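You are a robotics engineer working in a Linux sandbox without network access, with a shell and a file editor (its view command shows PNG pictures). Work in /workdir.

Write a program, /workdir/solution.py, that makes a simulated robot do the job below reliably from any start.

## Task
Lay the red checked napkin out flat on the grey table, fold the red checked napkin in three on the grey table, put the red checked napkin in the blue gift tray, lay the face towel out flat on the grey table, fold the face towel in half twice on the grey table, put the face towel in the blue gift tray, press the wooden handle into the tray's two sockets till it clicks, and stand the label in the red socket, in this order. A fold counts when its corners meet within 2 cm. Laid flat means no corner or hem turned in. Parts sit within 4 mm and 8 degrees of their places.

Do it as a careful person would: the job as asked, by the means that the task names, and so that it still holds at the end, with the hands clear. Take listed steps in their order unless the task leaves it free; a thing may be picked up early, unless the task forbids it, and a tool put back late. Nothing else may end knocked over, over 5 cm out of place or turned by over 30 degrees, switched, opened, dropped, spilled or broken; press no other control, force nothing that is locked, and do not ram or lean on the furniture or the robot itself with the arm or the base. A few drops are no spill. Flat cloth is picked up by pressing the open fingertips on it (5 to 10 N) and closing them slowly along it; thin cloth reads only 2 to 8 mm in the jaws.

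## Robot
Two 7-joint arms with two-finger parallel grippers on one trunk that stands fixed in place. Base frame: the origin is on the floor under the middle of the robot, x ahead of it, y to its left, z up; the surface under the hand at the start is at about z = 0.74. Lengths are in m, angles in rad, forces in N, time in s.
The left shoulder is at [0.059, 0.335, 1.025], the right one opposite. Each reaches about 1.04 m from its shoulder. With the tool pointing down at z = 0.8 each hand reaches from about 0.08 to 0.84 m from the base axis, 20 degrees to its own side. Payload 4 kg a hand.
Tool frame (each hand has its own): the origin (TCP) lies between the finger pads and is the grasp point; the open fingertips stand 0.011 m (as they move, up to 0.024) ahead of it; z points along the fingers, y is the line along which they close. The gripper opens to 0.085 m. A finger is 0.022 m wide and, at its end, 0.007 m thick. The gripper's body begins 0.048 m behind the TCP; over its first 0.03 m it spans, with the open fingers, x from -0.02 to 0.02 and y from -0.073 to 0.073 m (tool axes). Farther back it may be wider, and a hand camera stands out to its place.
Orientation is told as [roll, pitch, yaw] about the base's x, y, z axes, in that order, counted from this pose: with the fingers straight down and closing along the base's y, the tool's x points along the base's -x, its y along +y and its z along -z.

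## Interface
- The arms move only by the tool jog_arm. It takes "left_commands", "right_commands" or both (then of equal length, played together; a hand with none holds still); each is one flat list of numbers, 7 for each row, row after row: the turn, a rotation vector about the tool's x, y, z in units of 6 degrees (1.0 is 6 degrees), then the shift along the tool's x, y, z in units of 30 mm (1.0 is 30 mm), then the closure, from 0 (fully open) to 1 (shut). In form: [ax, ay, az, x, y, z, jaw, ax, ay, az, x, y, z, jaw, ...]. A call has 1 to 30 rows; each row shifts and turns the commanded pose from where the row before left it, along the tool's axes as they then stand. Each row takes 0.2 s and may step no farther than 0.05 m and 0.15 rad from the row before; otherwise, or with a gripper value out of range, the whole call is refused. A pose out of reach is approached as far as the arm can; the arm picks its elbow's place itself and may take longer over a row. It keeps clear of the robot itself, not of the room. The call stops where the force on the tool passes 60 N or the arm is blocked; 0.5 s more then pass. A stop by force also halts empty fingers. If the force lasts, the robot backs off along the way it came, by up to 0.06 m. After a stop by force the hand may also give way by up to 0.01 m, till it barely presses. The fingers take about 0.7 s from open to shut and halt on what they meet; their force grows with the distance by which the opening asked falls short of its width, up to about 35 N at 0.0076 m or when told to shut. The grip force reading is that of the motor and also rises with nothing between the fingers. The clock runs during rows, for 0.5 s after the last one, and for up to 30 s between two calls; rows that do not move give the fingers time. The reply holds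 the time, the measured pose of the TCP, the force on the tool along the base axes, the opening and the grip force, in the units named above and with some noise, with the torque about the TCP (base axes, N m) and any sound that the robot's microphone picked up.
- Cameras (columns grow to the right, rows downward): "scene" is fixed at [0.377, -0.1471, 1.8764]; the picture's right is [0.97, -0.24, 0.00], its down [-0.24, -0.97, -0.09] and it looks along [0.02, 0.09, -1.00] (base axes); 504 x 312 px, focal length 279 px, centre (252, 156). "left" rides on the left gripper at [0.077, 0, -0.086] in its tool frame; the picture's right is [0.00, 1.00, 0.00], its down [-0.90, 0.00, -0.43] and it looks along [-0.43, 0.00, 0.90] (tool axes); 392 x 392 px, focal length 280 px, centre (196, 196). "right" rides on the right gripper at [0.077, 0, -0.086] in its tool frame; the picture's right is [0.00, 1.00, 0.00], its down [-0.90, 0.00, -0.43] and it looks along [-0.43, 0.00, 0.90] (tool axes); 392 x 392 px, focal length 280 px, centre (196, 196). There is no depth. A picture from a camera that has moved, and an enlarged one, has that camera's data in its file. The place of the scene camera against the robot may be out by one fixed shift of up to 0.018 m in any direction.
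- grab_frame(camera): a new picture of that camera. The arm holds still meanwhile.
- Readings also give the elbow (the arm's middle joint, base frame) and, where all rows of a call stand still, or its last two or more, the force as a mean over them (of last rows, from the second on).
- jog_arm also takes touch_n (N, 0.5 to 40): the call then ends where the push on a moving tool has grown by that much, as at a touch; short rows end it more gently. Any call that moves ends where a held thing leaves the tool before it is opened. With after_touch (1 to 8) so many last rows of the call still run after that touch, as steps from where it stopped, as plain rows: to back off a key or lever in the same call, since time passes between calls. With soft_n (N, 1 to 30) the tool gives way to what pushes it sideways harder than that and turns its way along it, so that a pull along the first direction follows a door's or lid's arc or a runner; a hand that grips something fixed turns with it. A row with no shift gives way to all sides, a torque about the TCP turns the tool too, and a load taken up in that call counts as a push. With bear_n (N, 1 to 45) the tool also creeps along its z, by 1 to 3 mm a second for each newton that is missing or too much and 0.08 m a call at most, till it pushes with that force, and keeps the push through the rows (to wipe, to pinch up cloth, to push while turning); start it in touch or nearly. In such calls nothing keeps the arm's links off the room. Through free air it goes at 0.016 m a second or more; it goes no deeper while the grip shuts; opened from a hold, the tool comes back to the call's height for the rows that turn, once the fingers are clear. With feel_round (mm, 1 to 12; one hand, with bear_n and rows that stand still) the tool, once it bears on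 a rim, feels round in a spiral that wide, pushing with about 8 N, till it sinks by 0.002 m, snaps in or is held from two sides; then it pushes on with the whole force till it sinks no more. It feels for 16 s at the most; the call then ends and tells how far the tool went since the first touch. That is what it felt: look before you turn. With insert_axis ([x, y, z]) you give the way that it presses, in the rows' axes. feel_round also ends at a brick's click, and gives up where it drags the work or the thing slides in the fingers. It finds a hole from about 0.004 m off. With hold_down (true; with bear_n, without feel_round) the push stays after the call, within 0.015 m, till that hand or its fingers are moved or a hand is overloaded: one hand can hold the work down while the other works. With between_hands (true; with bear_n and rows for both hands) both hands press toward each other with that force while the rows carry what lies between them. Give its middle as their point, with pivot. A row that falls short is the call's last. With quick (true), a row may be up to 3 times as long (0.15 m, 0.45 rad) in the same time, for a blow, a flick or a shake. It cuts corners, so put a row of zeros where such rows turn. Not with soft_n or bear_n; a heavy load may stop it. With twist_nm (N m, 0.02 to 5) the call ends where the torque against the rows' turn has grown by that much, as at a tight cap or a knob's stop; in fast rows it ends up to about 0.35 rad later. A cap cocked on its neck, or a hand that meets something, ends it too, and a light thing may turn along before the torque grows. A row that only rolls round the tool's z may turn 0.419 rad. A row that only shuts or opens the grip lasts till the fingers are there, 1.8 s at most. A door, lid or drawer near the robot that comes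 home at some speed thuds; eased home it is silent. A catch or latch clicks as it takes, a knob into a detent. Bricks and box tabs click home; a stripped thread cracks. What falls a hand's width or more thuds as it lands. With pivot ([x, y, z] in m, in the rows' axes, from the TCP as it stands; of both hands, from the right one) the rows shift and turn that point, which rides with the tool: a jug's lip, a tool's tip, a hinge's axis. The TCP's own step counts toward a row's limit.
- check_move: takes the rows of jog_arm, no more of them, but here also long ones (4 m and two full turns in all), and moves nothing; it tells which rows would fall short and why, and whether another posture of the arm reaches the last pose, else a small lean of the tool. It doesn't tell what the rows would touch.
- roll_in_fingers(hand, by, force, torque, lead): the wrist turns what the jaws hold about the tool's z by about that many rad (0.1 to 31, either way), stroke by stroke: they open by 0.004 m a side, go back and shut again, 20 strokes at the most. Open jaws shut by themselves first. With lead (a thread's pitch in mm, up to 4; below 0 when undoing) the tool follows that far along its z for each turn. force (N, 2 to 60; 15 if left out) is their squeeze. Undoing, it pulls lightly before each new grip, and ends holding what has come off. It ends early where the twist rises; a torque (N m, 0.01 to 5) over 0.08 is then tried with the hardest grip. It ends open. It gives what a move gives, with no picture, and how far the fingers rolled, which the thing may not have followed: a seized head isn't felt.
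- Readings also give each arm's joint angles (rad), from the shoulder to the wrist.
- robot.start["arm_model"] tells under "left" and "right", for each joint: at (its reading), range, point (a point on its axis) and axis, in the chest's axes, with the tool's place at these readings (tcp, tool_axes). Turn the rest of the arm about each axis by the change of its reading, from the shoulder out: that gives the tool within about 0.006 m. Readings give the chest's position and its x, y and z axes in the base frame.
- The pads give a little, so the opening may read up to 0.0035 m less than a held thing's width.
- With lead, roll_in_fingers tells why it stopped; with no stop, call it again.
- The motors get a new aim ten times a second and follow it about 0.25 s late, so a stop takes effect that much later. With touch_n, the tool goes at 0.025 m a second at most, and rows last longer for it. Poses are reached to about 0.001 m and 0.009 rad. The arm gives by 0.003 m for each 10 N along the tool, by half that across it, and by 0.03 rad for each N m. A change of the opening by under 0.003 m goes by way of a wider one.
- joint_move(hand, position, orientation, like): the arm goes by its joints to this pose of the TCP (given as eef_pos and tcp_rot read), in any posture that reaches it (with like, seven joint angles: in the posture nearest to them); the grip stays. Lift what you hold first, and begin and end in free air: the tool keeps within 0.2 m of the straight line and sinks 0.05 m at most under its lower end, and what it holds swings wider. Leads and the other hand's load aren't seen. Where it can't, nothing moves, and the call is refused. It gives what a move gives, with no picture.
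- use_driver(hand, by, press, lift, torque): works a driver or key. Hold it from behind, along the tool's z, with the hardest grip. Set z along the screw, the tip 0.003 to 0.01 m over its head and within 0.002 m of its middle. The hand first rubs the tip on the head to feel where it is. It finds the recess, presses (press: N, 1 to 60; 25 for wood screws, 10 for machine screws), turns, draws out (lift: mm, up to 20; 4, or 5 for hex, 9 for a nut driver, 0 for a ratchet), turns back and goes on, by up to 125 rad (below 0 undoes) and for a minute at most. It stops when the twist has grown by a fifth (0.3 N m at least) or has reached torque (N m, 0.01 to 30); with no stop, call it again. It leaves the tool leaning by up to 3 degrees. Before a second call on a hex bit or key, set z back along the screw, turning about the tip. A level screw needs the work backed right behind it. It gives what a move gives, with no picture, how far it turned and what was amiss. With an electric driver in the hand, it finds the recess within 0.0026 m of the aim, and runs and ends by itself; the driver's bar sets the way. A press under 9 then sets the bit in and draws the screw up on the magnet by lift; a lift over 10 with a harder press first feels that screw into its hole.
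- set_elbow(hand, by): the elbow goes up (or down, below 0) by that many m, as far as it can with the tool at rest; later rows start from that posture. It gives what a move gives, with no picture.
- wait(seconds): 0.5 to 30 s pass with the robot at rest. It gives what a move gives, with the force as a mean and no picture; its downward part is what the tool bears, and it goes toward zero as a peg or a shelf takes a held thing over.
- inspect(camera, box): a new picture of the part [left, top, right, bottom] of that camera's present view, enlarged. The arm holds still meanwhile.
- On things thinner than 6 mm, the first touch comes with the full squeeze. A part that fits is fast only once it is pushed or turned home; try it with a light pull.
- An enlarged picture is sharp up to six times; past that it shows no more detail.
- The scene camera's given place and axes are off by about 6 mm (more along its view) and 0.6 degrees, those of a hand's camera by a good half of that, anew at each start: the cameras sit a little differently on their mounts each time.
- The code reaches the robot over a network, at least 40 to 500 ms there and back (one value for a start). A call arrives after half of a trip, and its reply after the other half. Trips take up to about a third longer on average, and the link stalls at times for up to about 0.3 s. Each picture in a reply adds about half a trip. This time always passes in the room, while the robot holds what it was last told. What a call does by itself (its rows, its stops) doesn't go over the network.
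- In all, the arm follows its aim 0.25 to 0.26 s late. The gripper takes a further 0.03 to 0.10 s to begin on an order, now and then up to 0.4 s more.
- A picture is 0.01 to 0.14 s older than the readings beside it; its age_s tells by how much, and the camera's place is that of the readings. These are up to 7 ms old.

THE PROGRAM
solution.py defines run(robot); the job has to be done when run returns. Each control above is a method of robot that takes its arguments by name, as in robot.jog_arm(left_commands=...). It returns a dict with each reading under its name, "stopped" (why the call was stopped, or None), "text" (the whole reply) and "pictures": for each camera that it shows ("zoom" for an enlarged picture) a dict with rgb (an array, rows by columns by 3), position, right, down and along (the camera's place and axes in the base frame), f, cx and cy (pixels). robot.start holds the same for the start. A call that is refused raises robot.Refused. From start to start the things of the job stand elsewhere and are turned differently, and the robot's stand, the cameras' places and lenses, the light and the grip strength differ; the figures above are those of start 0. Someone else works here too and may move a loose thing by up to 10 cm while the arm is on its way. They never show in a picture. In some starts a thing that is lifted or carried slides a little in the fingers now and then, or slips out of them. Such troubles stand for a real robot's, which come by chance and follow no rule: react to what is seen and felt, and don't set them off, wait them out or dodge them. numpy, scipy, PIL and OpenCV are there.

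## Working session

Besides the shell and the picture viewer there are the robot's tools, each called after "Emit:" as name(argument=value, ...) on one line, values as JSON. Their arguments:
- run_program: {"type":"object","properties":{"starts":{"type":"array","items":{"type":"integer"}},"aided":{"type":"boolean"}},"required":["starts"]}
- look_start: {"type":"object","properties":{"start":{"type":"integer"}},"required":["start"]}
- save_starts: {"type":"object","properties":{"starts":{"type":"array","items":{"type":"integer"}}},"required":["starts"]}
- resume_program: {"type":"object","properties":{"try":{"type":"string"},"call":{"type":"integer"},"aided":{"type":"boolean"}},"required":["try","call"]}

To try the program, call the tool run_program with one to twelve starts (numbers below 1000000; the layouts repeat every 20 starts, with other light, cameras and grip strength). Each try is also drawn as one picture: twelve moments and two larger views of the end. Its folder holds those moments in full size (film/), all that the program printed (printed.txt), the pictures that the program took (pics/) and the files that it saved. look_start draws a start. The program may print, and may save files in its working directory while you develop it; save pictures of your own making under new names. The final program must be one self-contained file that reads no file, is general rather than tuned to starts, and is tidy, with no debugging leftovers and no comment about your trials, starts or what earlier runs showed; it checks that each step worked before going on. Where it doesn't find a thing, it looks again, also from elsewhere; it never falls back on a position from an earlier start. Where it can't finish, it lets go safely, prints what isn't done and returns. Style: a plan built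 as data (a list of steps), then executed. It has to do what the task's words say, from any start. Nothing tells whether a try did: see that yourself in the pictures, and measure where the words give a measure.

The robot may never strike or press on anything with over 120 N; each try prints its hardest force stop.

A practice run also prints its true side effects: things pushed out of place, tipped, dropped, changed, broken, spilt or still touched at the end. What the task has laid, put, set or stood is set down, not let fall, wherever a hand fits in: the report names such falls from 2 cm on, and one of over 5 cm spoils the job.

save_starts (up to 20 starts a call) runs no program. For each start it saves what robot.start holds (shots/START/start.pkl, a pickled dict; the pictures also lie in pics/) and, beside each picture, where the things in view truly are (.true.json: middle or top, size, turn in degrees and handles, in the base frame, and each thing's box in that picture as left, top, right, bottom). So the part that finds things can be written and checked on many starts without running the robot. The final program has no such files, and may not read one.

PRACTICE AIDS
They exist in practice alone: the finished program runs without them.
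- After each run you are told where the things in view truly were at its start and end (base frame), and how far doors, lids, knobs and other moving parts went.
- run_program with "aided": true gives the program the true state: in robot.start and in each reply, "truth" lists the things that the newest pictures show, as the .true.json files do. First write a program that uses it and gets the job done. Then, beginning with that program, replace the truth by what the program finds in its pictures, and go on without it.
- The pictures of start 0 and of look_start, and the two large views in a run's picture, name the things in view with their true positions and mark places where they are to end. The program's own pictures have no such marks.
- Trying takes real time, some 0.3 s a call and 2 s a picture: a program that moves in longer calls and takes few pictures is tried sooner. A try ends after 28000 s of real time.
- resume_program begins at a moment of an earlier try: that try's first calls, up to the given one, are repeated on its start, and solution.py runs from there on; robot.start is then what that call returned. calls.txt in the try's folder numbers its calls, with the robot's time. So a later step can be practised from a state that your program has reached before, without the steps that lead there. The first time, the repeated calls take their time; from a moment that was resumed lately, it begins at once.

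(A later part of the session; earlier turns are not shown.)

```bash
cd /workdir && ls && wc -l src/* body.py && cat build.sh && cat src/10_core.py src/20_view.py
```

```text
__pycache__
body.py
body_unfold.py
build.sh
calib.pkl
dv.py
grid.py
lib0.py
mock.py
mont.py
old
pics
q0.txt
queue.txt
runs
shots
sol.py
solution.py
src
start0
summ.py
t1.py
t10.py
t11.py
t12.py
t13.py
t14.py
t2.py
t3.py
t4.py
t5.py
t6.py
t7.py
t8.py
t9.py
tmp
  198 src/10_core.py
   84 src/20_view.py
   68 src/25_calibrate.py
  167 src/30_outline.py
   41 src/40_room.py
   97 src/45_worker.py
  188 src/50_cloth.py
  176 src/52_spread.py
   83 src/54_fold.py
   85 src/90_dev.py
   40 body.py
 1227 total
#!/bin/bash
# usage: build.sh body.py  -> solution.py and sol.py
cat src/[1-8]*.py src/90_dev.py > sol.py
[ -n "$1" ] && cat sol.py $1 > solution.py
python3 -m py_compile sol.py solution.py
import copy
import itertools
from collections import namedtuple

import cv2
import numpy as np
from scipy import ndimage, optimize
from scipy.spatial.transform import Rotation

HANDS = ("left", "right")
SIDE = {"left": 1.0, "right": -1.0}
FULL_OPENING = 0.0853
QUARTER = np.pi / 2
GIVE = np.array([0.00015, 0.00015, 0.0003])   # m the arm yields for each newton


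class StepFailed(Exception):
    """A step of the plan could not be brought to its end."""


# ------------------------------------------------------------------ geometry

def unit(v):
    v = np.asarray(v, float)
    return v / max(np.linalg.norm(v), 1e-12)


def heading(angle):
    return np.array([np.cos(angle), np.sin(angle)])


def bearing(v):
    return float(np.arctan2(v[1], v[0]))


def left_of(v):
    return np.array([-v[1], v[0]])


def nearest_turn(angle, to, period=2 * np.pi):
    """The angle plus the multiple of the period that lies nearest to `to`."""
    return to + (angle - to + period / 2) % period - period / 2


def pose(xy, z, yaw=0.0, pitch=0.0, roll=0.0):
    """A tool pose: position, then yaw (not wrapped, it tells the wrist's winding), pitch and roll."""
    return np.array([xy[0], xy[1], z, yaw, pitch, roll], float)


def axes_of(p):
    (cy, cp, cr), (sy, sp, sr) = np.cos(p[3:]), np.sin(p[3:])
    return np.array([[-cy * cp, cy * sp * sr - sy * cr, -cy * sp * cr - sy * sr],
                     [-sy * cp, sy * sp * sr + cy * cr, -sy * sp * cr + cy * sr],
                     [sp, cp * sr, -cp * cr]])


def shifted(p, dx=0.0, dy=0.0, dz=0.0):
    return p + np.array([dx, dy, dz, 0, 0, 0])


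def tip_reach(opening):
    """How far the fingertips stand ahead of the TCP at this opening."""
    return 0.024 - 0.013 * (opening / FULL_OPENING) ** 2.3


# -------------------------------------------------------------------- motion

class Reach:
    """What one arm can reach, judged by where its wrist would be."""

    def __init__(self, start, hand):
        model = start["arm_model"][hand]
        points = np.array(model["point"] + [model["tcp"]]) @ np.array(start["chest axes"]) + start["chest position"]
        self.side = SIDE[hand]
        self.shoulder = points[1]
        self.upper, self.fore, self.hand = np.linalg.norm(np.diff(points[[1, 3, 5, 7]], axis=0), axis=1)

    def to_wrist(self, p):
        return p[:3] - self.hand * axes_of(p)[:, 2] - self.shoulder

    def shortfall(self, p):
        """Above zero where the elbow or the wrist would come too near the end of its range."""
        line = self.to_wrist(p)
        span = np.linalg.norm(line)
        dip = np.arccos(np.clip((span ** 2 + self.fore ** 2 - self.upper ** 2) / (2 * span * self.fore), -1, 1))
        slope = np.arcsin(line[2] / span) - dip
        forearm = np.r_[np.cos(slope) * unit(line[:2]), np.sin(slope)]
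        bend = np.arccos(np.clip(forearm @ axes_of(p)[:, 2], -1, 1))
        return max(span - (self.upper + self.fore - 0.02), 0.29 - span, 0.3 * (bend - 1.9))

    def can_wind(self, p):
        return 0.1 < self.side * (p[3] - bearing(self.to_wrist(p))) < 5.7

    def leaned(self, p):
        """The pose, with the tool leaned as far as it takes to bring it within reach."""
        p = p.copy()
        for _ in range(12):
            short = self.shortfall(p)
            if short <= 1e-4:
                break
            slope = np.array([self.shortfall(p + 1e-3 * np.eye(6)[k]) - short for k in (4, 5)]) / 1e-3
            p[4:] -= unit(slope) * min(0.1, short / max(np.linalg.norm(slope), 1e-6))
        return p


class Arms:
    """Both arms, moved through way points given in the base frame."""

    def __init__(self, robot):
        self.robot = robot
        self.reading = robot.start
        self.aim = {h: np.zeros(6) for h in HANDS}
        self.aim = {h: self.measured(h) for h in HANDS}
        self.gap = {h: FULL_OPENING for h in HANDS}
        self.reach = {h: Reach(robot.start, h) for h in HANDS}

    def measured(self, hand):
        roll, pitch, yaw = self.reading[hand + "_tcp_rot"]
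        return np.r_[self.reading[hand + "_eef_pos"], nearest_turn(yaw, self.aim[hand][3]), pitch, roll]

    def opening(self, hand):
        return self.reading[hand + "_opening"]

    def force(self, hand):
        return np.array(self.reading[hand + "_ft_force"])

    def note(self, reply):
        if "left_eef_pos" in reply:
            self.reading = reply
        return reply

    def play(self, tracks, gaps=None, **options):
        """Runs one row for each pose of the tracks; gaps holds each hand's opening, or one for each row."""
        count = len(next(iter(tracks.values())))
        rows = {}
        for hand, track in tracks.items():
            widths = np.broadcast_to((gaps or {}).get(hand, self.gap[hand]), count)
            before, rows[hand] = self.aim[hand], []
            for p, width in zip(track, widths):
                axes = axes_of(before)
                turn = Rotation.from_matrix(axes.T @ axes_of(p)).as_rotvec() / np.radians(6)
                shift = axes.T @ (p[:3] - before[:3]) / 0.03
                rows[hand].append([*turn, *shift, np.clip(1 - width / FULL_OPENING, 0, 1)])
                before = p
        for first in range(0, count, 30):
            last = min(first + 30, count) - 1
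            commands = {h + "_commands": [float(v) for row in rows[h][first:last + 1] for v in row] for h in rows}
            reply = self.note(self.robot.jog_arm(**commands, **options))
            for hand, track in tracks.items():
                self.aim[hand] = np.array(track[last])
                self.gap[hand] = FULL_OPENING * (1 - rows[hand][last][6])
            if reply["stopped"] or "bear_n" in options or "out of reach" in reply["text"]:
                for hand in tracks:
                    self.aim[hand] = shifted(self.measured(hand), *(-GIVE * self.force(hand)))
            if reply["stopped"] or "out of reach" in reply["text"]:
                if 'as much as was asked' not in str(reply["stopped"]): log('STOP', str(reply["stopped"])[:70], [l[:260] for l in reply["text"].split("\n") if "out of reach" in l], {h: np.round(self.aim[h], 3).tolist() for h in tracks})
                break
        return reply

    def move(self, paths, gaps=None, speed=0.22, spin=0.7, **options):
        """Moves the hands together through their way points, leaning them where reach asks for it."""
        def durations(points):
            legs = [np.maximum(np.linalg.norm(np.diff(p[:, :3], axis=0), axis=1) / speed,
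                               np.linalg.norm(np.diff(p[:, 3:], axis=0), axis=1) / spin) for p in points.values()]
            return np.r_[0, np.cumsum(np.maximum(np.max(legs, axis=0), 1e-6))]

        def sampled(points, marks, times):
            return {h: np.column_stack([np.interp(times, marks, column) for column in p.T]) for h, p in points.items()}

        points = {h: np.vstack([self.aim[h], np.atleast_2d(p)]) for h, p in paths.items()}
        marks = durations(points)
        points = sampled(points, marks, np.union1d(marks, np.arange(0, marks[-1], 0.04 / speed)))
        points = {h: np.array([p[0]] + [self.reach[h].leaned(q) for q in p[1:]]) for h, p in points.items()}
        marks = durations(points)
        weights = np.ones(int(np.ceil(marks[-1] / 0.2 + 0.35)))
        if len(weights) > 2:
            weights = np.r_[weights[1:], 0.65, 0.25]
        return self.play(sampled(points, marks, np.cumsum(weights) / weights.sum() * marks[-1]), gaps, **options)

    def is_contorted(self, hand):
        joints = self.reading[hand + "_joint angles"]
        return joints[1] < -0.35 or abs(joints[2]) > 1.6 or abs(joints[4]) > 1.9

    def straighten(self, hand, p):
        """Brings the arm to this pose by its joints, in the posture that it had at the start."""
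        try:
            self.note(self.robot.joint_move(hand=hand, position=p[:3].tolist(), orientation=p[:2:-1].tolist(),
                                            like=self.robot.start[hand + "_joint angles"]))
        except self.robot.Refused as e:
            log('REFUSED', str(e)[:300])
            return
        self.aim[hand] = p
        self.aim[hand] = self.measured(hand)
        state(self, 'straightened', [hand])

    def hold(self, gaps, rows=1, **options):
        """Rows that stand still and only work the fingers."""
        return self.play({h: [self.aim[h]] * rows for h in gaps}, gaps, **options)


# -------------------------------------------------------------------- vision

TABLE_Z = 0.74
TABLE_X, TABLE_Y = (0.28, 0.93), (-0.74, 0.54)
CELL = 0.001                                  # m for each cell of a map


class View:
    """A picture with its camera, and each pixel's colour told against the table's grey."""

    def __init__(self, picture):
        self.rgb = np.asarray(picture["rgb"], np.float32)
        self.eye = np.array(picture["position"], float)
        self.axes = Rotation.from_matrix(np.column_stack([picture[k] for k in ("right", "down", "along")])).as_matrix()
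        self.f = picture["f"]
        self.centre = np.array([picture["cx"], picture["cy"]]) - 0.5
        self.free = np.ones(self.rgb.shape[:2], np.uint8)

    def remounted(self, error):
        view = copy.copy(self)
        view.eye = self.eye + self.axes @ error[:3]
        view.axes = self.axes @ Rotation.from_rotvec(error[3:]).as_matrix()
        return view

    def blank_fingers(self, tool, opening):
        """Marks the pixels that the camera's own gripper covers."""
        for side in (1, -1):
            points = [(x, side * y, z) for x, z, ys in ((0.013, tip_reach(opening) + 0.001, (-0.002, 0.010)),
                                                        (-0.013, tip_reach(opening) + 0.001, (-0.002, 0.010)),
                                                        (0.016, -0.035, (-0.006, 0.035)), (0.022, -0.07, (-0.06, 0.05)),
                                                        (-0.022, -0.07, (-0.06, 0.05)))
                      for y in opening / 2 + np.array(ys)]
            pixels = self.project(tool[:3] + np.array(points) @ axes_of(tool).T)
            cv2.fillConvexPoly(self.free, cv2.convexHull(np.clip(pixels, -5000, 5000).astype(np.int32)), 0)

    def project(self, points):
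        local = (np.asarray(points, float) - self.eye) @ self.axes
        return self.centre + self.f * local[..., :2] / np.maximum(local[..., 2:], 1e-6)

    def ray(self, pixels):
        flat = (np.asarray(pixels, float) - self.centre) / self.f
        return np.concatenate([flat, np.ones(flat.shape[:-1] + (1,))], -1) @ self.axes.T

    def on_level(self, pixels, z):
        ray = self.ray(pixels)
        return (self.eye + ray * (z - self.eye[2]) / ray[..., 2:])[..., :2]


class Map:
    """A view laid out on a level plane: rows run along the base's x, columns along its y."""

    def __init__(self, view, z, xs=TABLE_X, ys=TABLE_Y):
        self.view, self.z = view, z
        self.origin = np.array([xs[0], ys[0]])
        x, y = np.meshgrid(np.arange(xs[0], xs[1], CELL), np.arange(ys[0], ys[1], CELL), indexing="ij")
        pixels = view.project(np.stack([x, y, np.full_like(x, z)], -1)).astype(np.float32)
        self.seen = cv2.remap(view.free, pixels[..., 0], pixels[..., 1], cv2.INTER_NEAREST) > 0
        self.rgb = cv2.remap(view.rgb, pixels[..., 0], pixels[..., 1], cv2.INTER_LINEAR, borderMode=cv2.BORDER_REPLICATE)
        logs = np.log(cv2.GaussianBlur(self.rgb, (0, 0), 0.8) + 4)
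        tones = np.stack([logs[..., 0] - logs[..., 1], logs[..., 1] - logs[..., 2], logs[..., 1]], -1)
        on_table = self.seen & (x > TABLE_X[0]) & (x < TABLE_X[1]) & (y > TABLE_Y[0]) & (y < TABLE_Y[1])
        grey = commonest(tones[on_table & (logs[..., 1] > 4.2) & (np.abs(tones[..., :2]).max(-1) < 0.25)])
        self.red, self.yellow, self.light = np.moveaxis(tones - grey, -1, 0)

    def place(self, cells):
        return self.origin + CELL * np.asarray(cells, float)

    def cell(self, xy):
        return (np.asarray(xy, float) - self.origin) / CELL


def commonest(tones):
    """The most frequent colour among these, with its median brightness."""
    tones = tones[::7]
    if len(tones) < 20:
        return np.array([0.0, 0.0, 5.0])
    middle = np.median(tones, axis=0)
    for reach in (0.08, 0.05, 0.03, 0.03):
        near = np.linalg.norm(tones[:, :2] - middle[:2], axis=1) < reach
        if near.any():
            middle = np.median(tones[near], axis=0)
    return middle
```

```bash
cd /workdir && cat src/25_calibrate.py src/30_outline.py src/40_room.py
```

```text
# -------------------------------------------------------- camera calibration

def landmarks(view):
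    large = cv2.resize(view.rgb, None, fx=2, fy=2, interpolation=cv2.INTER_CUBIC).clip(0, 255).astype(np.uint8)
    mask = cv2.resize(cv2.erode(view.free, np.ones((13, 13), np.uint8)), large.shape[1::-1], interpolation=cv2.INTER_NEAREST)
    finder = cv2.SIFT_create(900, contrastThreshold=0.02, edgeThreshold=5, enable_precise_upscale=True)
    keys, marks = finder.detectAndCompute(cv2.cvtColor(large, cv2.COLOR_RGB2GRAY), mask)
    if len(keys) < 2:
        return np.zeros((0, 2)), np.zeros((0, 128), np.float32)
    return (np.array([k.pt for k in keys]) - 0.5) / 2, marks


def triangulated(eyes, rays, weights):
    """For each bundle of rays, the point nearest to them all, and how far each ray passes it by."""
    rays = rays / np.linalg.norm(rays, axis=-1, keepdims=True)
    across = np.eye(3) - rays[..., :, None] * rays[..., None, :]
    weighted = across * weights[..., None, None]
    points = np.linalg.solve(weighted.sum(-3) + 1e-9 * np.eye(3), (weighted @ eyes[..., None]).sum(-3))
    return points[..., 0], (across @ (points[..., None, :, :] - eyes[..., None]))[..., 0]


def tracks_through(views, found, slack):
    """Pixels of the landmarks that show in three views or more, NaN where a view lacks them."""
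    tracks = []
    for a, (pixels_a, marks_a) in enumerate(found):
        track = np.full((len(pixels_a), len(views), 2), np.nan)
        track[:, a] = pixels_a
        for b, (pixels_b, marks_b) in enumerate(found):
            if a == b or not len(pixels_a) or not len(pixels_b):
                continue
            rays = views[a].ray(pixels_a)
            low, high = (views[b].project(views[a].eye + rays * (z - views[a].eye[2]) / rays[:, 2:])[:, None]
                         for z in (TABLE_Z, TABLE_Z + 0.07))
            share = np.clip(((pixels_b - low) * (high - low)).sum(-1) / (((high - low) ** 2).sum(-1) + 1e-9), 0, 1)
            unlike = np.sqrt(np.abs((marks_a ** 2).sum(1)[:, None] + (marks_b ** 2).sum(1) - 2 * marks_a @ marks_b.T))
            unlike[np.linalg.norm(pixels_b - low - share[..., None] * (high - low), axis=-1) > slack] = 1e4
            best = unlike.argmin(1)
            rivals = np.where(np.linalg.norm(pixels_b - pixels_b[best, None], axis=-1) > 2, unlike, 1e4).min(1)
            sure = unlike.min(1) < np.minimum(240, 0.75 * rivals)
            track[sure, b] = pixels_b[best[sure]]
        tracks.append(track[np.isfinite(track[..., 0]).sum(1) >= 3])
    return np.concatenate(tracks)


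def mount_error(views):
    """How a hand's camera sits on its mount (shift, then turn, in its own axes), or None if the views don't tell."""
    found = [landmarks(v) for v in views]
    error = np.zeros(6)
    for slack, scales in ((18, (0.006, 0.003, 0.0015, 0.0008)), (2.5, (0.0008, 0.0005, 0.0004, 0.0004))):
        tracks = tracks_through([v.remounted(error) for v in views], found, slack)
        if len(tracks) < 40:
            return None
        seen = np.isfinite(tracks[..., 0]) * 1.0
        weights = seen

        def misses(error):
            moved = [v.remounted(error) for v in views]
            rays = np.stack([v.ray(np.nan_to_num(tracks[:, k])) for k, v in enumerate(moved)], 1)
            return triangulated(np.array([v.eye for v in moved]), rays, weights)[1]

        for scale in np.repeat(scales, 2):
            weights = seen / (1 + (misses(error) ** 2).sum(-1) / scale ** 2) ** 2
            error = optimize.least_squares(lambda e: np.r_[(misses(e) * np.sqrt(weights)[..., None]).ravel(), 0.1 * e],
                                           error, x_scale=0.003, max_nfev=3).x
    log('calib', len(tracks), ((weights > 0.3).sum(1) >= 3).sum(), error * 1000)
    return error if ((weights > 0.3).sum(1) >= 3).sum() >= 30 else None


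# ------------------------------------------------------------ cloth outlines

Bite = namedtuple("Bite", "at inward")        # a point of the rim, and the way into the cloth


def grown(mask, radius):
    return cv2.distanceTransform((~mask).astype(np.uint8), cv2.DIST_L2, 5) * CELL <= radius


def closed(mask, radius):
    return ~grown(~grown(mask, radius), radius)


def opened(mask, radius):
    return grown(~grown(~mask, radius), radius)


def largest(mask, weight=None):
    """The connected patch that holds the most of `weight`."""
    count, labels = cv2.connectedComponents(mask.astype(np.uint8))
    sums = np.bincount(labels[mask if weight is None else mask & weight], minlength=max(count, 2))
    return labels == 1 + np.argmax(sums[1:])


def mat_colours(m):
    green = (m.red < -0.07) & (m.yellow > 0.04)
    blue = (m.red < -0.12) & (m.yellow < -0.15)
    return opened(green & m.seen, 0.002), opened(blue & m.seen, 0.002)


def brighter_than_table(m, away):
    """How much lighter each cell is than the bare table round about it; `away` are the cells that may be table."""
    bare = (away & m.seen & (np.abs(m.red) < 0.04) & (np.abs(m.yellow) < 0.04)).astype(np.float32)
    return m.light - cv2.blur(m.light * bare, (61, 61)) / (cv2.blur(bare, (61, 61)) + 1e-4)


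def napkin_mask(m):
    red = opened(m.seen & (m.red > 0.16) & (m.yellow < np.minimum(0.26, m.red * 0.8)) & (m.yellow > -0.1) & (m.light > -1.6), 0.0015)
    body = largest(closed(red, 0.009))
    green, blue = mat_colours(m)
    bright = np.clip(brighter_than_table(m, ~grown(body, 0.008)), 0, 0.3)
    cream = (m.red + m.yellow + 0.4 * bright > 0.105) & (m.yellow < m.red + 0.4 * bright - 0.01) & (m.yellow < 0.26)
    cream &= grown(body, 0.017) & ~grown(green | blue, 0.012) & m.seen & (m.yellow > 0)
    return ndimage.binary_fill_holes(largest(opened(closed(body | cream, 0.002), 0.002), body))


def towel_mask(m):
    yellow = m.seen & (m.yellow > 0.42) & (m.red > -0.02) & (m.light > -1.6)
    body = largest(opened(yellow & (m.red < 0.38 * m.yellow), 0.009))
    return ndimage.binary_fill_holes(largest(opened(grown(body, 0.006) & yellow, 0.0015), body))


class Corner:
    """A point of an outline, with the straight stretches that leave it."""

    def __init__(self, ring, index):
        self.ways, self.runs = [], []
        middles = []
        for step in (1, -1):
            side = np.roll(ring, -index, axis=0)[::step] if step > 0 else np.roll(ring[::-1], index + 1, axis=0)
            run = straight_run(side[:len(ring) // 2])
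            near = side[4:max(min(run, 40), 14)]
            way = np.linalg.svd(near - near.mean(0))[2][0]
            self.ways.append(way * np.sign(way @ (near[-1] - side[0])))
            self.runs.append(side[:run + 1].copy())
            middles.append(near.mean(0))
        self.angle = float(np.arccos(np.clip(self.ways[0] @ self.ways[1], -1, 1)))
        self.inward = unit(left_of(self.ways[0]) - left_of(self.ways[1]) + self.ways[0] + self.ways[1])
        self.at = ring[index]
        along = np.linalg.lstsq(np.column_stack([self.ways[0], -self.ways[1]]), middles[1] - middles[0], rcond=None)[0]
        crossing = middles[0] + along[0] * self.ways[0]
        self.blunt = float(np.linalg.norm(crossing - self.at))
        if self.blunt < 0.006:
            self.at = crossing
        self.lengths = [float(np.linalg.norm(run[-1] - self.at)) for run in self.runs]
        self.squareness = float(np.exp(-((self.angle - QUARTER) / 0.33) ** 2 - (self.blunt / 0.009) ** 2)
                                * min(1.0, min(self.lengths) / 0.04))


def straight_run(points):
    """How many of these points follow the first one in a nearly straight line."""
    best = 10
    for end in range(12, len(points), 2):
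        chord = points[end] - points[0]
        off = np.abs((points[:end] - points[0]) @ left_of(unit(chord))).max()
        if off < 0.003 + 0.028 * np.linalg.norm(chord):
            best = end
        elif off > 0.016:
            break
    reach = (points[:best + 1] - points[0]) @ unit(points[max(best - 12, 6)] - points[0])
    bends = np.diff(reach[::3]) < 0.0018
    late = np.flatnonzero(bends[-5:])
    return best if not len(late) or best < 20 else 3 * (len(bends) - 5 + late[0])


class Outline:
    """The rim of a cloth seen from above: a ring of points one millimetre apart, running anticlockwise."""

    def __init__(self, m, mask):
        self.map, self.mask = m, mask
        self.area = mask.sum() * CELL ** 2
        contour = max(cv2.findContours(mask.astype(np.uint8), cv2.RETR_EXTERNAL, cv2.CHAIN_APPROX_NONE)[0], key=len)
        ring = ndimage.gaussian_filter1d(m.place(contour[:, 0, ::-1]), 1.2, axis=0, mode="wrap")
        if np.sum(ring[:, 0] * np.roll(ring[:, 1], -1) - ring[:, 1] * np.roll(ring[:, 0], -1)) < 0:
            ring = ring[::-1]
        loop = np.vstack([ring, ring[:1]])
        arc = np.r_[0, np.cumsum(np.linalg.norm(np.diff(loop, axis=0), axis=1))]
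        self.ring = np.column_stack([np.interp(np.arange(0, arc[-1], 0.001), arc, c) for c in loop.T])
        self.middle = m.place(np.argwhere(mask).mean(0))
        self.whole = not (grown(mask, 0.004) & ~m.seen).any() and not (mask[[0, -1]].any() or mask[:, [0, -1]].any())
        turn = (self.turning(9) + self.turning(20)) / 2
        peaks = np.flatnonzero((turn == ndimage.maximum_filter1d(turn, 31, mode="wrap")) & (turn > 0.6))
        self.corners = [Corner(self.ring, i) for i in peaks]

    def along_checks(self, start, way, length, inward):
        """From 0 to 1: how well the check pattern beside this stretch of the rim runs along with it."""
        along, across = np.meshgrid(np.arange(0.004, length - 0.003, 0.001), np.arange(0.003, 0.024, 0.001))
        cells = self.map.cell(start + along[..., None] * way + across[..., None] * inward)
        red = ndimage.gaussian_filter(ndimage.map_coordinates(self.map.red, np.moveaxis(cells, -1, 0), order=1), 0.5)
        slope = np.gradient(red, axis=1) + 1j * np.gradient(red, axis=0)
        fit = (np.abs(slope) ** 2 * np.cos(4 * np.angle(slope))).sum() / ((np.abs(slope) ** 2).sum() + 1e-9)
        return float(np.clip((fit - 0.08) / 0.25, 0.05, 1))

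    def turning(self, span):
        back, on = self.ring - np.roll(self.ring, span, axis=0), np.roll(self.ring, -span, axis=0) - self.ring
        return np.arctan2(back[:, 0] * on[:, 1] - back[:, 1] * on[:, 0], (back * on).sum(1))

    def edges(self):
        """The four sides of the rectangle that fits the outline best, anticlockwise."""
        box = cv2.boxPoints(cv2.minAreaRect((self.ring * 1000).astype(np.float32))).astype(float) / 1000
        if left_of(box[1] - box[0]) @ (box[2] - box[1]) < 0:
            box = box[::-1]
        lines = []
        for a, b in zip(box, np.roll(box, -1, axis=0)):
            way, length = unit(b - a), np.linalg.norm(b - a)
            along = np.linspace(0.12, 0.88, 40) * length
            beside = np.abs((self.ring - a) @ way - along[:, None]) < 0.0015
            depth = np.where(beside, (self.ring - a) @ left_of(way), 0.3).min(1)
            slope, offset = 0.0, np.median(depth)
            for reach in (0.012, 0.006, 0.003):
                fits = np.abs(depth - offset - slope * along) < reach
                if fits.sum() > 12:
                    slope = np.clip(np.polyfit(along[fits], depth[fits], 1)[0], -0.3, 0.3)
                    offset = np.mean(depth[fits] - slope * along[fits])
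            lines.append((a + offset * left_of(way), unit(way + slope * left_of(way))))
        corners = [p + u * np.linalg.solve(np.column_stack([u, -v]), q - p)[0] for (p, u), (q, v) in zip(lines, lines[-1:] + lines)]
        return [Edge(a, b, self.ring) for a, b in zip(corners, corners[1:] + corners)]

    def edge(self, outward):
        return min(self.edges(), key=lambda e: e.inward @ outward)


class Edge:
    """A side of a cloth that lies as a rectangle; `fault` tells how far the rim strays from it."""

    def __init__(self, a, b, ring):
        self.ends, self.middle = (a, b), (a + b) / 2
        self.length, self.way = float(np.linalg.norm(b - a)), unit(b - a)
        self.inward = left_of(self.way)
        points = np.linspace(a, b, 60)
        misses = np.linalg.norm(points[:, None] - ring, axis=-1).min(1)
        self.fault, self.worst = float(misses.max()), points[misses.argmax()]

    def bites(self, inset):
        return [Bite(self.ends[0] + self.way * inset, self.inward), Bite(self.ends[1] - self.way * inset, self.inward)]


# ------------------------------------------------------- things on the table

class Block:
    """An upright box on the table; its length runs along `angle`."""

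    def __init__(self, middle, angle, length, width, top):
        self.middle, self.angle = np.array(middle[:2], float), angle
        self.length, self.width, self.top = length, width, top

    def local(self, xy):
        return (np.asarray(xy) - self.middle) @ np.array([heading(self.angle), heading(self.angle + QUARTER)]).T

    def at(self, along, across=0.0):
        return self.middle + along * heading(self.angle) + across * heading(self.angle + QUARTER)

    def distance(self, points):
        beyond = np.c_[np.abs(self.local(points[:, :2])) - [self.length / 2, self.width / 2], points[:, 2] - self.top]
        return np.linalg.norm(np.maximum(beyond, 0), axis=1)


def hand_spheres(p, opening):
    """Balls (middle, radius) that together cover the gripper, its camera and the wrist."""
    balls = [(0, 0, z, 0.046) for z in (-0.11, -0.15, -0.19, -0.23, -0.27)] + [(0.085, 0, -0.1, 0.03), (0.05, 0, -0.11, 0.025)]
    for side in (1, -1):
        balls += [(0, side * (opening / 2 + 0.002), 0.008, 0.012), (0, side * (opening / 2 + 0.008), -0.015, 0.015),
                  (0, side * (opening / 2 + 0.014), -0.04, 0.02), (0, side * 0.045, -0.068, 0.028)]
    balls = np.array(balls)
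    return p[:3] + balls[:, :3] @ axes_of(p).T, balls[:, 3]


def clearance(p, opening, blocks):
    middles, radii = hand_spheres(p, opening)
    return min([(block.distance(middles) - radii).min() for block in blocks], default=1.0)


def hands_apart(p, q, opening):
    (middles_p, radii), (middles_q, _) = hand_spheres(p, opening), hand_spheres(q, opening)
    radii[:5] += 0.009
    return (np.linalg.norm(middles_p[:, None] - middles_q, axis=-1) - radii[:, None] - radii).min()
```

```bash
cd /workdir && cat src/45_worker.py src/50_cloth.py
```

```text
# ------------------------------------------------------------ hands and eyes

CARRY_Z = 0.96
CAMERA_AXES = np.array([[0, 1, 0], [-0.903, 0, -0.43], [-0.43, 0, 0.903]]).T


def fingertips_at(xy, z, yaw, pitch=0.0, roll=0.0, opening=0.0):
    """The tool pose that puts the middle between the fingertips over this point, and their lowest edge at z."""
    p = pose(xy, z, yaw, pitch, roll)
    axes = axes_of(p)
    p[:3] -= axes[:, 2] * tip_reach(opening)
    p[2] += 0.006 * abs(axes[2, 0]) + (opening / 2 + 0.005) * abs(axes[2, 1])
    return p


def tips_of(p, opening=0.0):
    return p[:3] + axes_of(p)[:, 2] * tip_reach(opening)


def camera_over(xy, z, yaw=0.0, pitch=0.0, roll=0.0):
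    """The tool pose at this height whose camera has this spot of the table in the clear middle of its picture."""
    p = pose(xy, z, yaw, pitch, roll)
    eye, ray = axes_of(p) @ [0.077, 0, -0.086], axes_of(p) @ [-0.24, 0, 0.97]
    return shifted(p, *-(eye + ray * (TABLE_Z - z - eye[2]) / ray[2])[:2])


def camera_at(eye, target, yaw):
    """The tool pose with this yaw that puts the camera here and the target in the clear middle of its picture."""
    way = unit(np.asarray(target) - eye)
    ahead, aside = way[:2] @ heading(yaw), way[:2] @ heading(yaw + QUARTER)
    roll = np.arcsin(aside / 0.97)
    p = pose(eye, eye[2], yaw, np.arctan2(0.24, 0.97 * np.cos(roll)) - np.arctan2(ahead, -way[2]), roll)
    return shifted(p, *-(axes_of(p) @ [0.077, 0, -0.086]))


def other(hand):
    return HANDS[1 - HANDS.index(hand)]


class Worker:
    """The robot with its calibrated cameras, and what it knows of the things that stand on the table."""

    def __init__(self, robot):
        self.arms = Arms(robot)
        self.robot = robot
        self.mount = {h: np.zeros(6) for h in HANDS}
        self.blocks = {}

    def picture(self, hand, box=None):
        arms = self.arms
        if box is None:
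            picture = arms.note(self.robot.grab_frame(camera=hand))["pictures"][hand]
        else:
            picture = arms.note(self.robot.inspect(camera=hand, box=[int(v) for v in box]))["pictures"]["zoom"]
        view = View(picture).remounted(self.mount[hand])
        view.blank_fingers(arms.measured(hand), arms.opening(hand))
        keep_view(view, arms.reading)
        return view

    def close_up(self, hand, points, border=0.012):
        """An enlarged picture of these points, from where the hand stands."""
        tool = self.arms.measured(hand)
        local = ((np.atleast_2d(points) - tool[:3]) @ axes_of(tool) - [0.077, 0, -0.086]) @ CAMERA_AXES
        pixels = 196 + 280 * local[:, :2] / local[:, 2:]
        half = np.clip(np.ptp(pixels, axis=0).max() / 2 + 280 * border / local[:, 2].min() + 8, 33, 196)
        middle = np.clip((pixels.min(0) + pixels.max(0)) / 2, half, 392 - half)
        return self.picture(hand, [*(middle - half), *(middle + half)])

    def parked(self, hand):
        return pose((0.42, 0.40), 1.08, 0.8, 0.1) if hand == "left" else pose((0.42, -0.45), 1.08, -0.8, 0.1)

    def go(self, paths, gaps=None):
        """Moves these hands through their way points, while the other hand makes room."""
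        paths = {h: np.atleast_2d(p) for h, p in paths.items()}
        count = len(next(iter(paths.values())))
        return self.arms.move({h: paths.get(h, [self.parked(h)] * count) for h in HANDS}, gaps)

    def relax(self):
        """With empty hands in free air, takes an arm out of a twisted posture."""
        for hand in HANDS:
            if self.arms.is_contorted(hand):
                self.arms.move({h: shifted(p, dz=max(0.0, 1.03 - p[2])) for h, p in self.arms.aim.items()})
                self.arms.straighten(hand, self.parked(hand))

    def calibrate(self, hand):
        side, views = SIDE[hand], []
        middle = np.array([0.46, 0.13 + 0.06 * side])
        for dx, dy, z, yaw, pitch in ((0, -0.12, 1.05, 0.1, 0), (0, 0.1, 1.03, 0.1, 0), (0, 0, 0.96, 0.1, -0.3), (0.1, 0, 1.0, 1.57, 0.5),
                                      (-0.08, 0, 1.0, 1.57, 0.5), (0, 0, 0.96, 3.14, 0.6), (0, 0.1, 1.03, 3.14, 0), (0, -0.12, 1.05, 3.14, 0)):
            self.go({hand: camera_over(middle + [dx, dy], z, yaw * side, pitch)})
            self.robot.wait(seconds=0.5)
            views.append(self.picture(hand))
        error = mount_error(views)
        if error is not None:
            self.mount[hand] += error


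# ------------------------------------------------------------ cloth handling

Pinch = namedtuple("Pinch", "gap margin force tilt")      # margin: from the rim to the outer finger's pad
Cloth = namedtuple("Cloth", "name side thickness pinch mask checked")
Grip = namedtuple("Grip", "poses bites pinch")

NAPKIN = Cloth("red checked napkin", 0.263, 0.002, Pinch(0.032, 0.007, 7, 0), napkin_mask, True)
TOWEL = Cloth("face towel", 0.277, 0.004, Pinch(0.03, 0.009, 7, 0), towel_mask, False)
PRESS = Pinch(0.012, 0.012, 4, 0)
WIPE = Pinch(0.018, 0.006, 6, 0)
AHEAD, LEFT = np.array([1.0, 0.0]), np.array([0.0, 1.0])
V = dict(press=1, shake=0, follow=1, steps=4)


def lean_for(spacing):
    """How far two hands that stand this far apart lean outward, so that their cameras clear each other."""
    return float(np.clip(np.arccos(np.clip((spacing / 2 - 0.01) / 0.13, -1, 1)) - 0.725, 0.0, 0.62))


def side_by_side(middle, z, turn, spacing, twists=(0, 0)):
    """Poses for two hands that lean away from each other; their fingers close along `turn`."""
    poses = {}
    for hand, twist in zip(HANDS, twists):
        lean = lean_for(spacing)
        pitch, roll = np.arctan(np.tan(lean) * np.cos(twist)), np.arcsin(np.sin(lean) * np.sin(twist))
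        poses[hand] = fingertips_at(middle + SIDE[hand] * spacing / 2 * heading(turn + QUARTER), z,
                                    turn + SIDE[hand] * QUARTER + twist, pitch, roll)
    return poses


def spot_of(bite, pinch):
    return bite.at + bite.inward * (pinch.gap / 2 + pinch.margin)


class ClothWork:
    """Finding, pinching, lifting and laying one cloth."""

    def __init__(self, worker, cloth):
        self.worker, self.arms, self.cloth = worker, worker.arms, cloth
        self.lane = -0.125                    # y of the middle of the free stretch of table
        self.at = None
        self.layers = 1

    def outline_in(self, view, low, high):
        m = Map(view, TABLE_Z + self.cloth.thickness * self.layers, (max(low[0], 0.22), min(high[0], 0.86)), (low[1], high[1]))
        mask = self.cloth.mask(m)
        return Outline(m, mask) if mask.sum() * CELL ** 2 > 0.004 else None

    def look(self):
        worker = self.worker
        hand = "left" if self.at[1] > 0.04 else "right"
        worker.relax()
        for z in (1.1, 1.16, 1.2):
            worker.go({hand: camera_over(self.at, z)}, {h: FULL_OPENING for h in HANDS})
            view = worker.picture(hand)
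            outline = self.outline_in(view, self.at - 0.36, self.at + 0.36)
            if outline is None:
                continue
            self.at = outline.middle
            if outline.whole or z == 1.2:
                pixels = view.project(np.c_[outline.ring, np.full(len(outline.ring), outline.map.z)])
                low, high = pixels.min(0) - 22, pixels.max(0) + 22
                half = min((high - low).max() / 2, 196)
                middle = np.clip((low + high) / 2, half, 392 - half)
                view = worker.picture(hand, [*(middle - half), *(middle + half)])
                outline = self.outline_in(view, outline.ring.min(0) - 0.045, outline.ring.max(0) + 0.045) or outline
                log('area', outline.area, 'len', np.array([e.length for e in outline.edges()]), 'fault', np.array([e.fault for e in outline.edges()]), 'mid', outline.middle, outline.whole)
                true_corners(self, outline)
                return outline
        raise StepFailed("the %s is nowhere to be seen" % self.cloth.name)

    # Choosing how the hands stand.

    def pinch_poses(self, hand, bite, yaw, pinch):
        """The poses with this yaw, upright ones first, in which the hand can pinch the rim here."""
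        reach, spot = self.arms.reach[hand], spot_of(bite, pinch)
        if spot[0] - pinch.gap / 2 < TABLE_X[0] + 0.008:
            return []
        z = TABLE_Z + self.cloth.thickness * (0 if pinch.tilt else self.layers)
        roll = pinch.tilt * np.sign(heading(yaw + QUARTER) @ bite.inward)
        poses = [fingertips_at(spot, z, yaw, pitch, roll, pinch.gap) for pitch in (0, 0.15, -0.15, 0.3, -0.3, 0.45, -0.45, 0.6, -0.6)]
        return [p for p in poses if reach.can_wind(p) and max(reach.shortfall(p), reach.shortfall(shifted(p, dz=0.05))) <= 0
                and clearance(p, pinch.gap, self.worker.blocks.values()) > 0.004]

    def all_pinch_poses(self, hand, bite, pinch):
        yaws = [nearest_turn(bearing(bite.inward) + way * QUARTER, SIDE[hand] * 2.2) for way in (1, -1)]
        return [p for yaw in yaws for p in self.pinch_poses(hand, bite, yaw, pinch)]

    def one_hand_grip(self, bite, pinch, hands=HANDS):
        """The easiest hand and pose to pinch the rim here with fingers that close across it, or None."""
        options = [(3 * abs(p[4]) + 0.15 * abs(p[3]) - SIDE[h] * (p[1] + 0.1) * 3, Grip({h: p}, {h: bite}, pinch))
                   for h in hands for p in self.all_pinch_poses(h, bite, pinch)]
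        return min(options, key=lambda o: o[0])[1] if options else None

    def steady_grip(self, bites, pinch, travel):
        """The easiest poses for two hands to pinch the rim at these places and go this far without turning, or None."""
        options = []
        for order in (bites, bites[::-1]):
            across = order[0].at - order[1].at
            if abs(nearest_turn(bearing(across) - QUARTER, 0)) > 1.95:
                continue
            choices = [[p for p in self.all_pinch_poses(h, b, pinch) if self.arms.reach[h].can_wind(shifted(p, *travel))]
                       for h, b in zip(HANDS, order)]
            for p, q in itertools.product(*choices):
                short = sum(max(0, self.arms.reach[h].shortfall(shifted(r, *travel, 0.03))) for h, r in zip(HANDS, (p, q)))
                cost = abs(p[4]) + abs(q[4]) + 0.12 * (abs(p[3]) + abs(q[3])) + 8 * short + 0.2 * unit(across)[0]
                options.append((cost, Grip(dict(left=p, right=q), dict(zip(HANDS, order)), pinch)))
        return next((g for _, g in sorted(options, key=lambda o: o[0]) if hands_apart(*g.poses.values(), pinch.gap) > 0.015), None)

    def lifting_grip(self, bites, pinch):
        """The easiest poses for two hands to pinch the rim at these places and bring it side by side, or None."""
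        options = []
        for order, way in itertools.product((bites, bites[::-1]), (1, -1)):
            turn = nearest_turn(bearing(spot_of(order[0], pinch) - spot_of(order[1], pinch)) - QUARTER, 0)
            askew = [nearest_turn(bearing(-way * b.inward) - turn, 0) for b in order]
            if abs(turn) > 1.95:
                continue
            choices = [self.pinch_poses(h, b, turn + SIDE[h] * QUARTER + a, pinch) for h, b, a in zip(HANDS, order, askew)]
            for p, q in sorted(itertools.product(*choices), key=lambda pq: pq[0][4] ** 2 + pq[1][4] ** 2):
                if hands_apart(p, q, pinch.gap) > 0.015:
                    cost = abs(p[4]) + abs(q[4]) + 0.3 * abs(turn) + np.abs(askew).sum()
                    options.append((cost, Grip(dict(left=p, right=q), dict(zip(HANDS, order)), pinch)))
                    break
        return min(options, key=lambda o: o[0])[1] if options else None

    # Taking hold and letting go.

    def holding(self, hand):
        return self.arms.gap[hand] < 0.001 and self.arms.opening(hand) > 0.0006

    def holders(self):
        return [h for h in HANDS if self.holding(h)]

    def press_on(self, poses, pinch):
        """Sets the open fingertips down from just above and presses them on the cloth."""
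        self.arms.move({h: shifted(p, dz=-0.002) for h, p in poses.items()}, speed=0.02, touch_n=4)
        self.arms.hold({h: pinch.gap for h in poses}, 3, bear_n=pinch.force)
        state(self.arms, 'touch', list(poses))

    def come_over(self, grip):
        self.worker.go({h: [shifted(p, dz=max(CARRY_Z - p[2], 0.1)), shifted(p, dz=0.012)] for h, p in grip.poses.items()},
                       {h: grip.pinch.gap for h in grip.poses})

    def work_fingers(self, grip, hands, gap, **options):
        """Opens or shuts the fingers while the inner ones stand still."""
        arms, tracks, gaps = self.arms, {}, {}
        for hand in hands:
            side = np.sign(heading(grip.poses[hand][3] + QUARTER) @ grip.bites[hand].inward)
            gaps[hand] = np.linspace(arms.gap[hand], gap, 5)[1:]
            tracks[hand] = [shifted(arms.aim[hand], *(side * heading(arms.aim[hand][3] + QUARTER) * (arms.gap[hand] - g) / 2)) for g in gaps[hand]]
        arms.play(tracks, gaps, **options)

    def take(self, grip, tries=3, thickness=0.0006):
        """Pinches the cloth and tells whether every hand holds this much of it."""
        arms, pinch, poses = self.arms, grip.pinch, grip.poses
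        self.come_over(grip)
        for attempt in range(tries):
            log('pinch', tuple(pinch), attempt)
            self.press_on(poses, pinch)
            self.work_fingers(grip, poses, 0, bear_n=pinch.force)
            state(arms, 'shut', list(poses))
            arms.move({h: shifted(arms.aim[h], *(grip.bites[h].inward * 0.003), 0.012) for h in poses}, speed=0.04)
            state(arms, 'lifted', list(poses))
            poses = {h: shifted(p, *(grip.bites[h].inward * 0.004 * (pinch.margin < 0.02))) for h, p in poses.items() if arms.opening(h) < thickness}
            if not poses or attempt == tries - 1:
                break
            partly = [h for h in poses if self.holding(h)]
            if partly:
                arms.move({h: shifted(arms.aim[h], *(grip.bites[h].inward * -0.003), -0.011) for h in partly}, speed=0.04)
                self.press_open(grip, partly)
            pinch = pinch._replace(gap=pinch.gap + 0.004)
            arms.move({h: shifted(p, dz=0.012) for h, p in poses.items()}, {h: pinch.gap for h in poses})
        return not poses

    def let_go(self, hands):
        """Opens the fingers, rises and opens them fully, so that nothing clings to them."""
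        arms = self.arms
        arms.hold({h: max(0.04, arms.gap[h]) for h in hands})
        arms.move({h: shifted(arms.aim[h], dz=max(0.0, 0.93 - arms.aim[h][2])) for h in hands})
        arms.hold({h: FULL_OPENING for h in hands})

    def press_open(self, grip, hands):
        """Undoes the pinch: the fingertips press on the cloth again and spread it."""
        self.arms.hold({h: 0 for h in hands}, 3, bear_n=3)
        self.work_fingers(grip, hands, grip.pinch.gap, bear_n=3)
        self.arms.move({h: shifted(self.arms.aim[h], dz=0.02) for h in hands})
```

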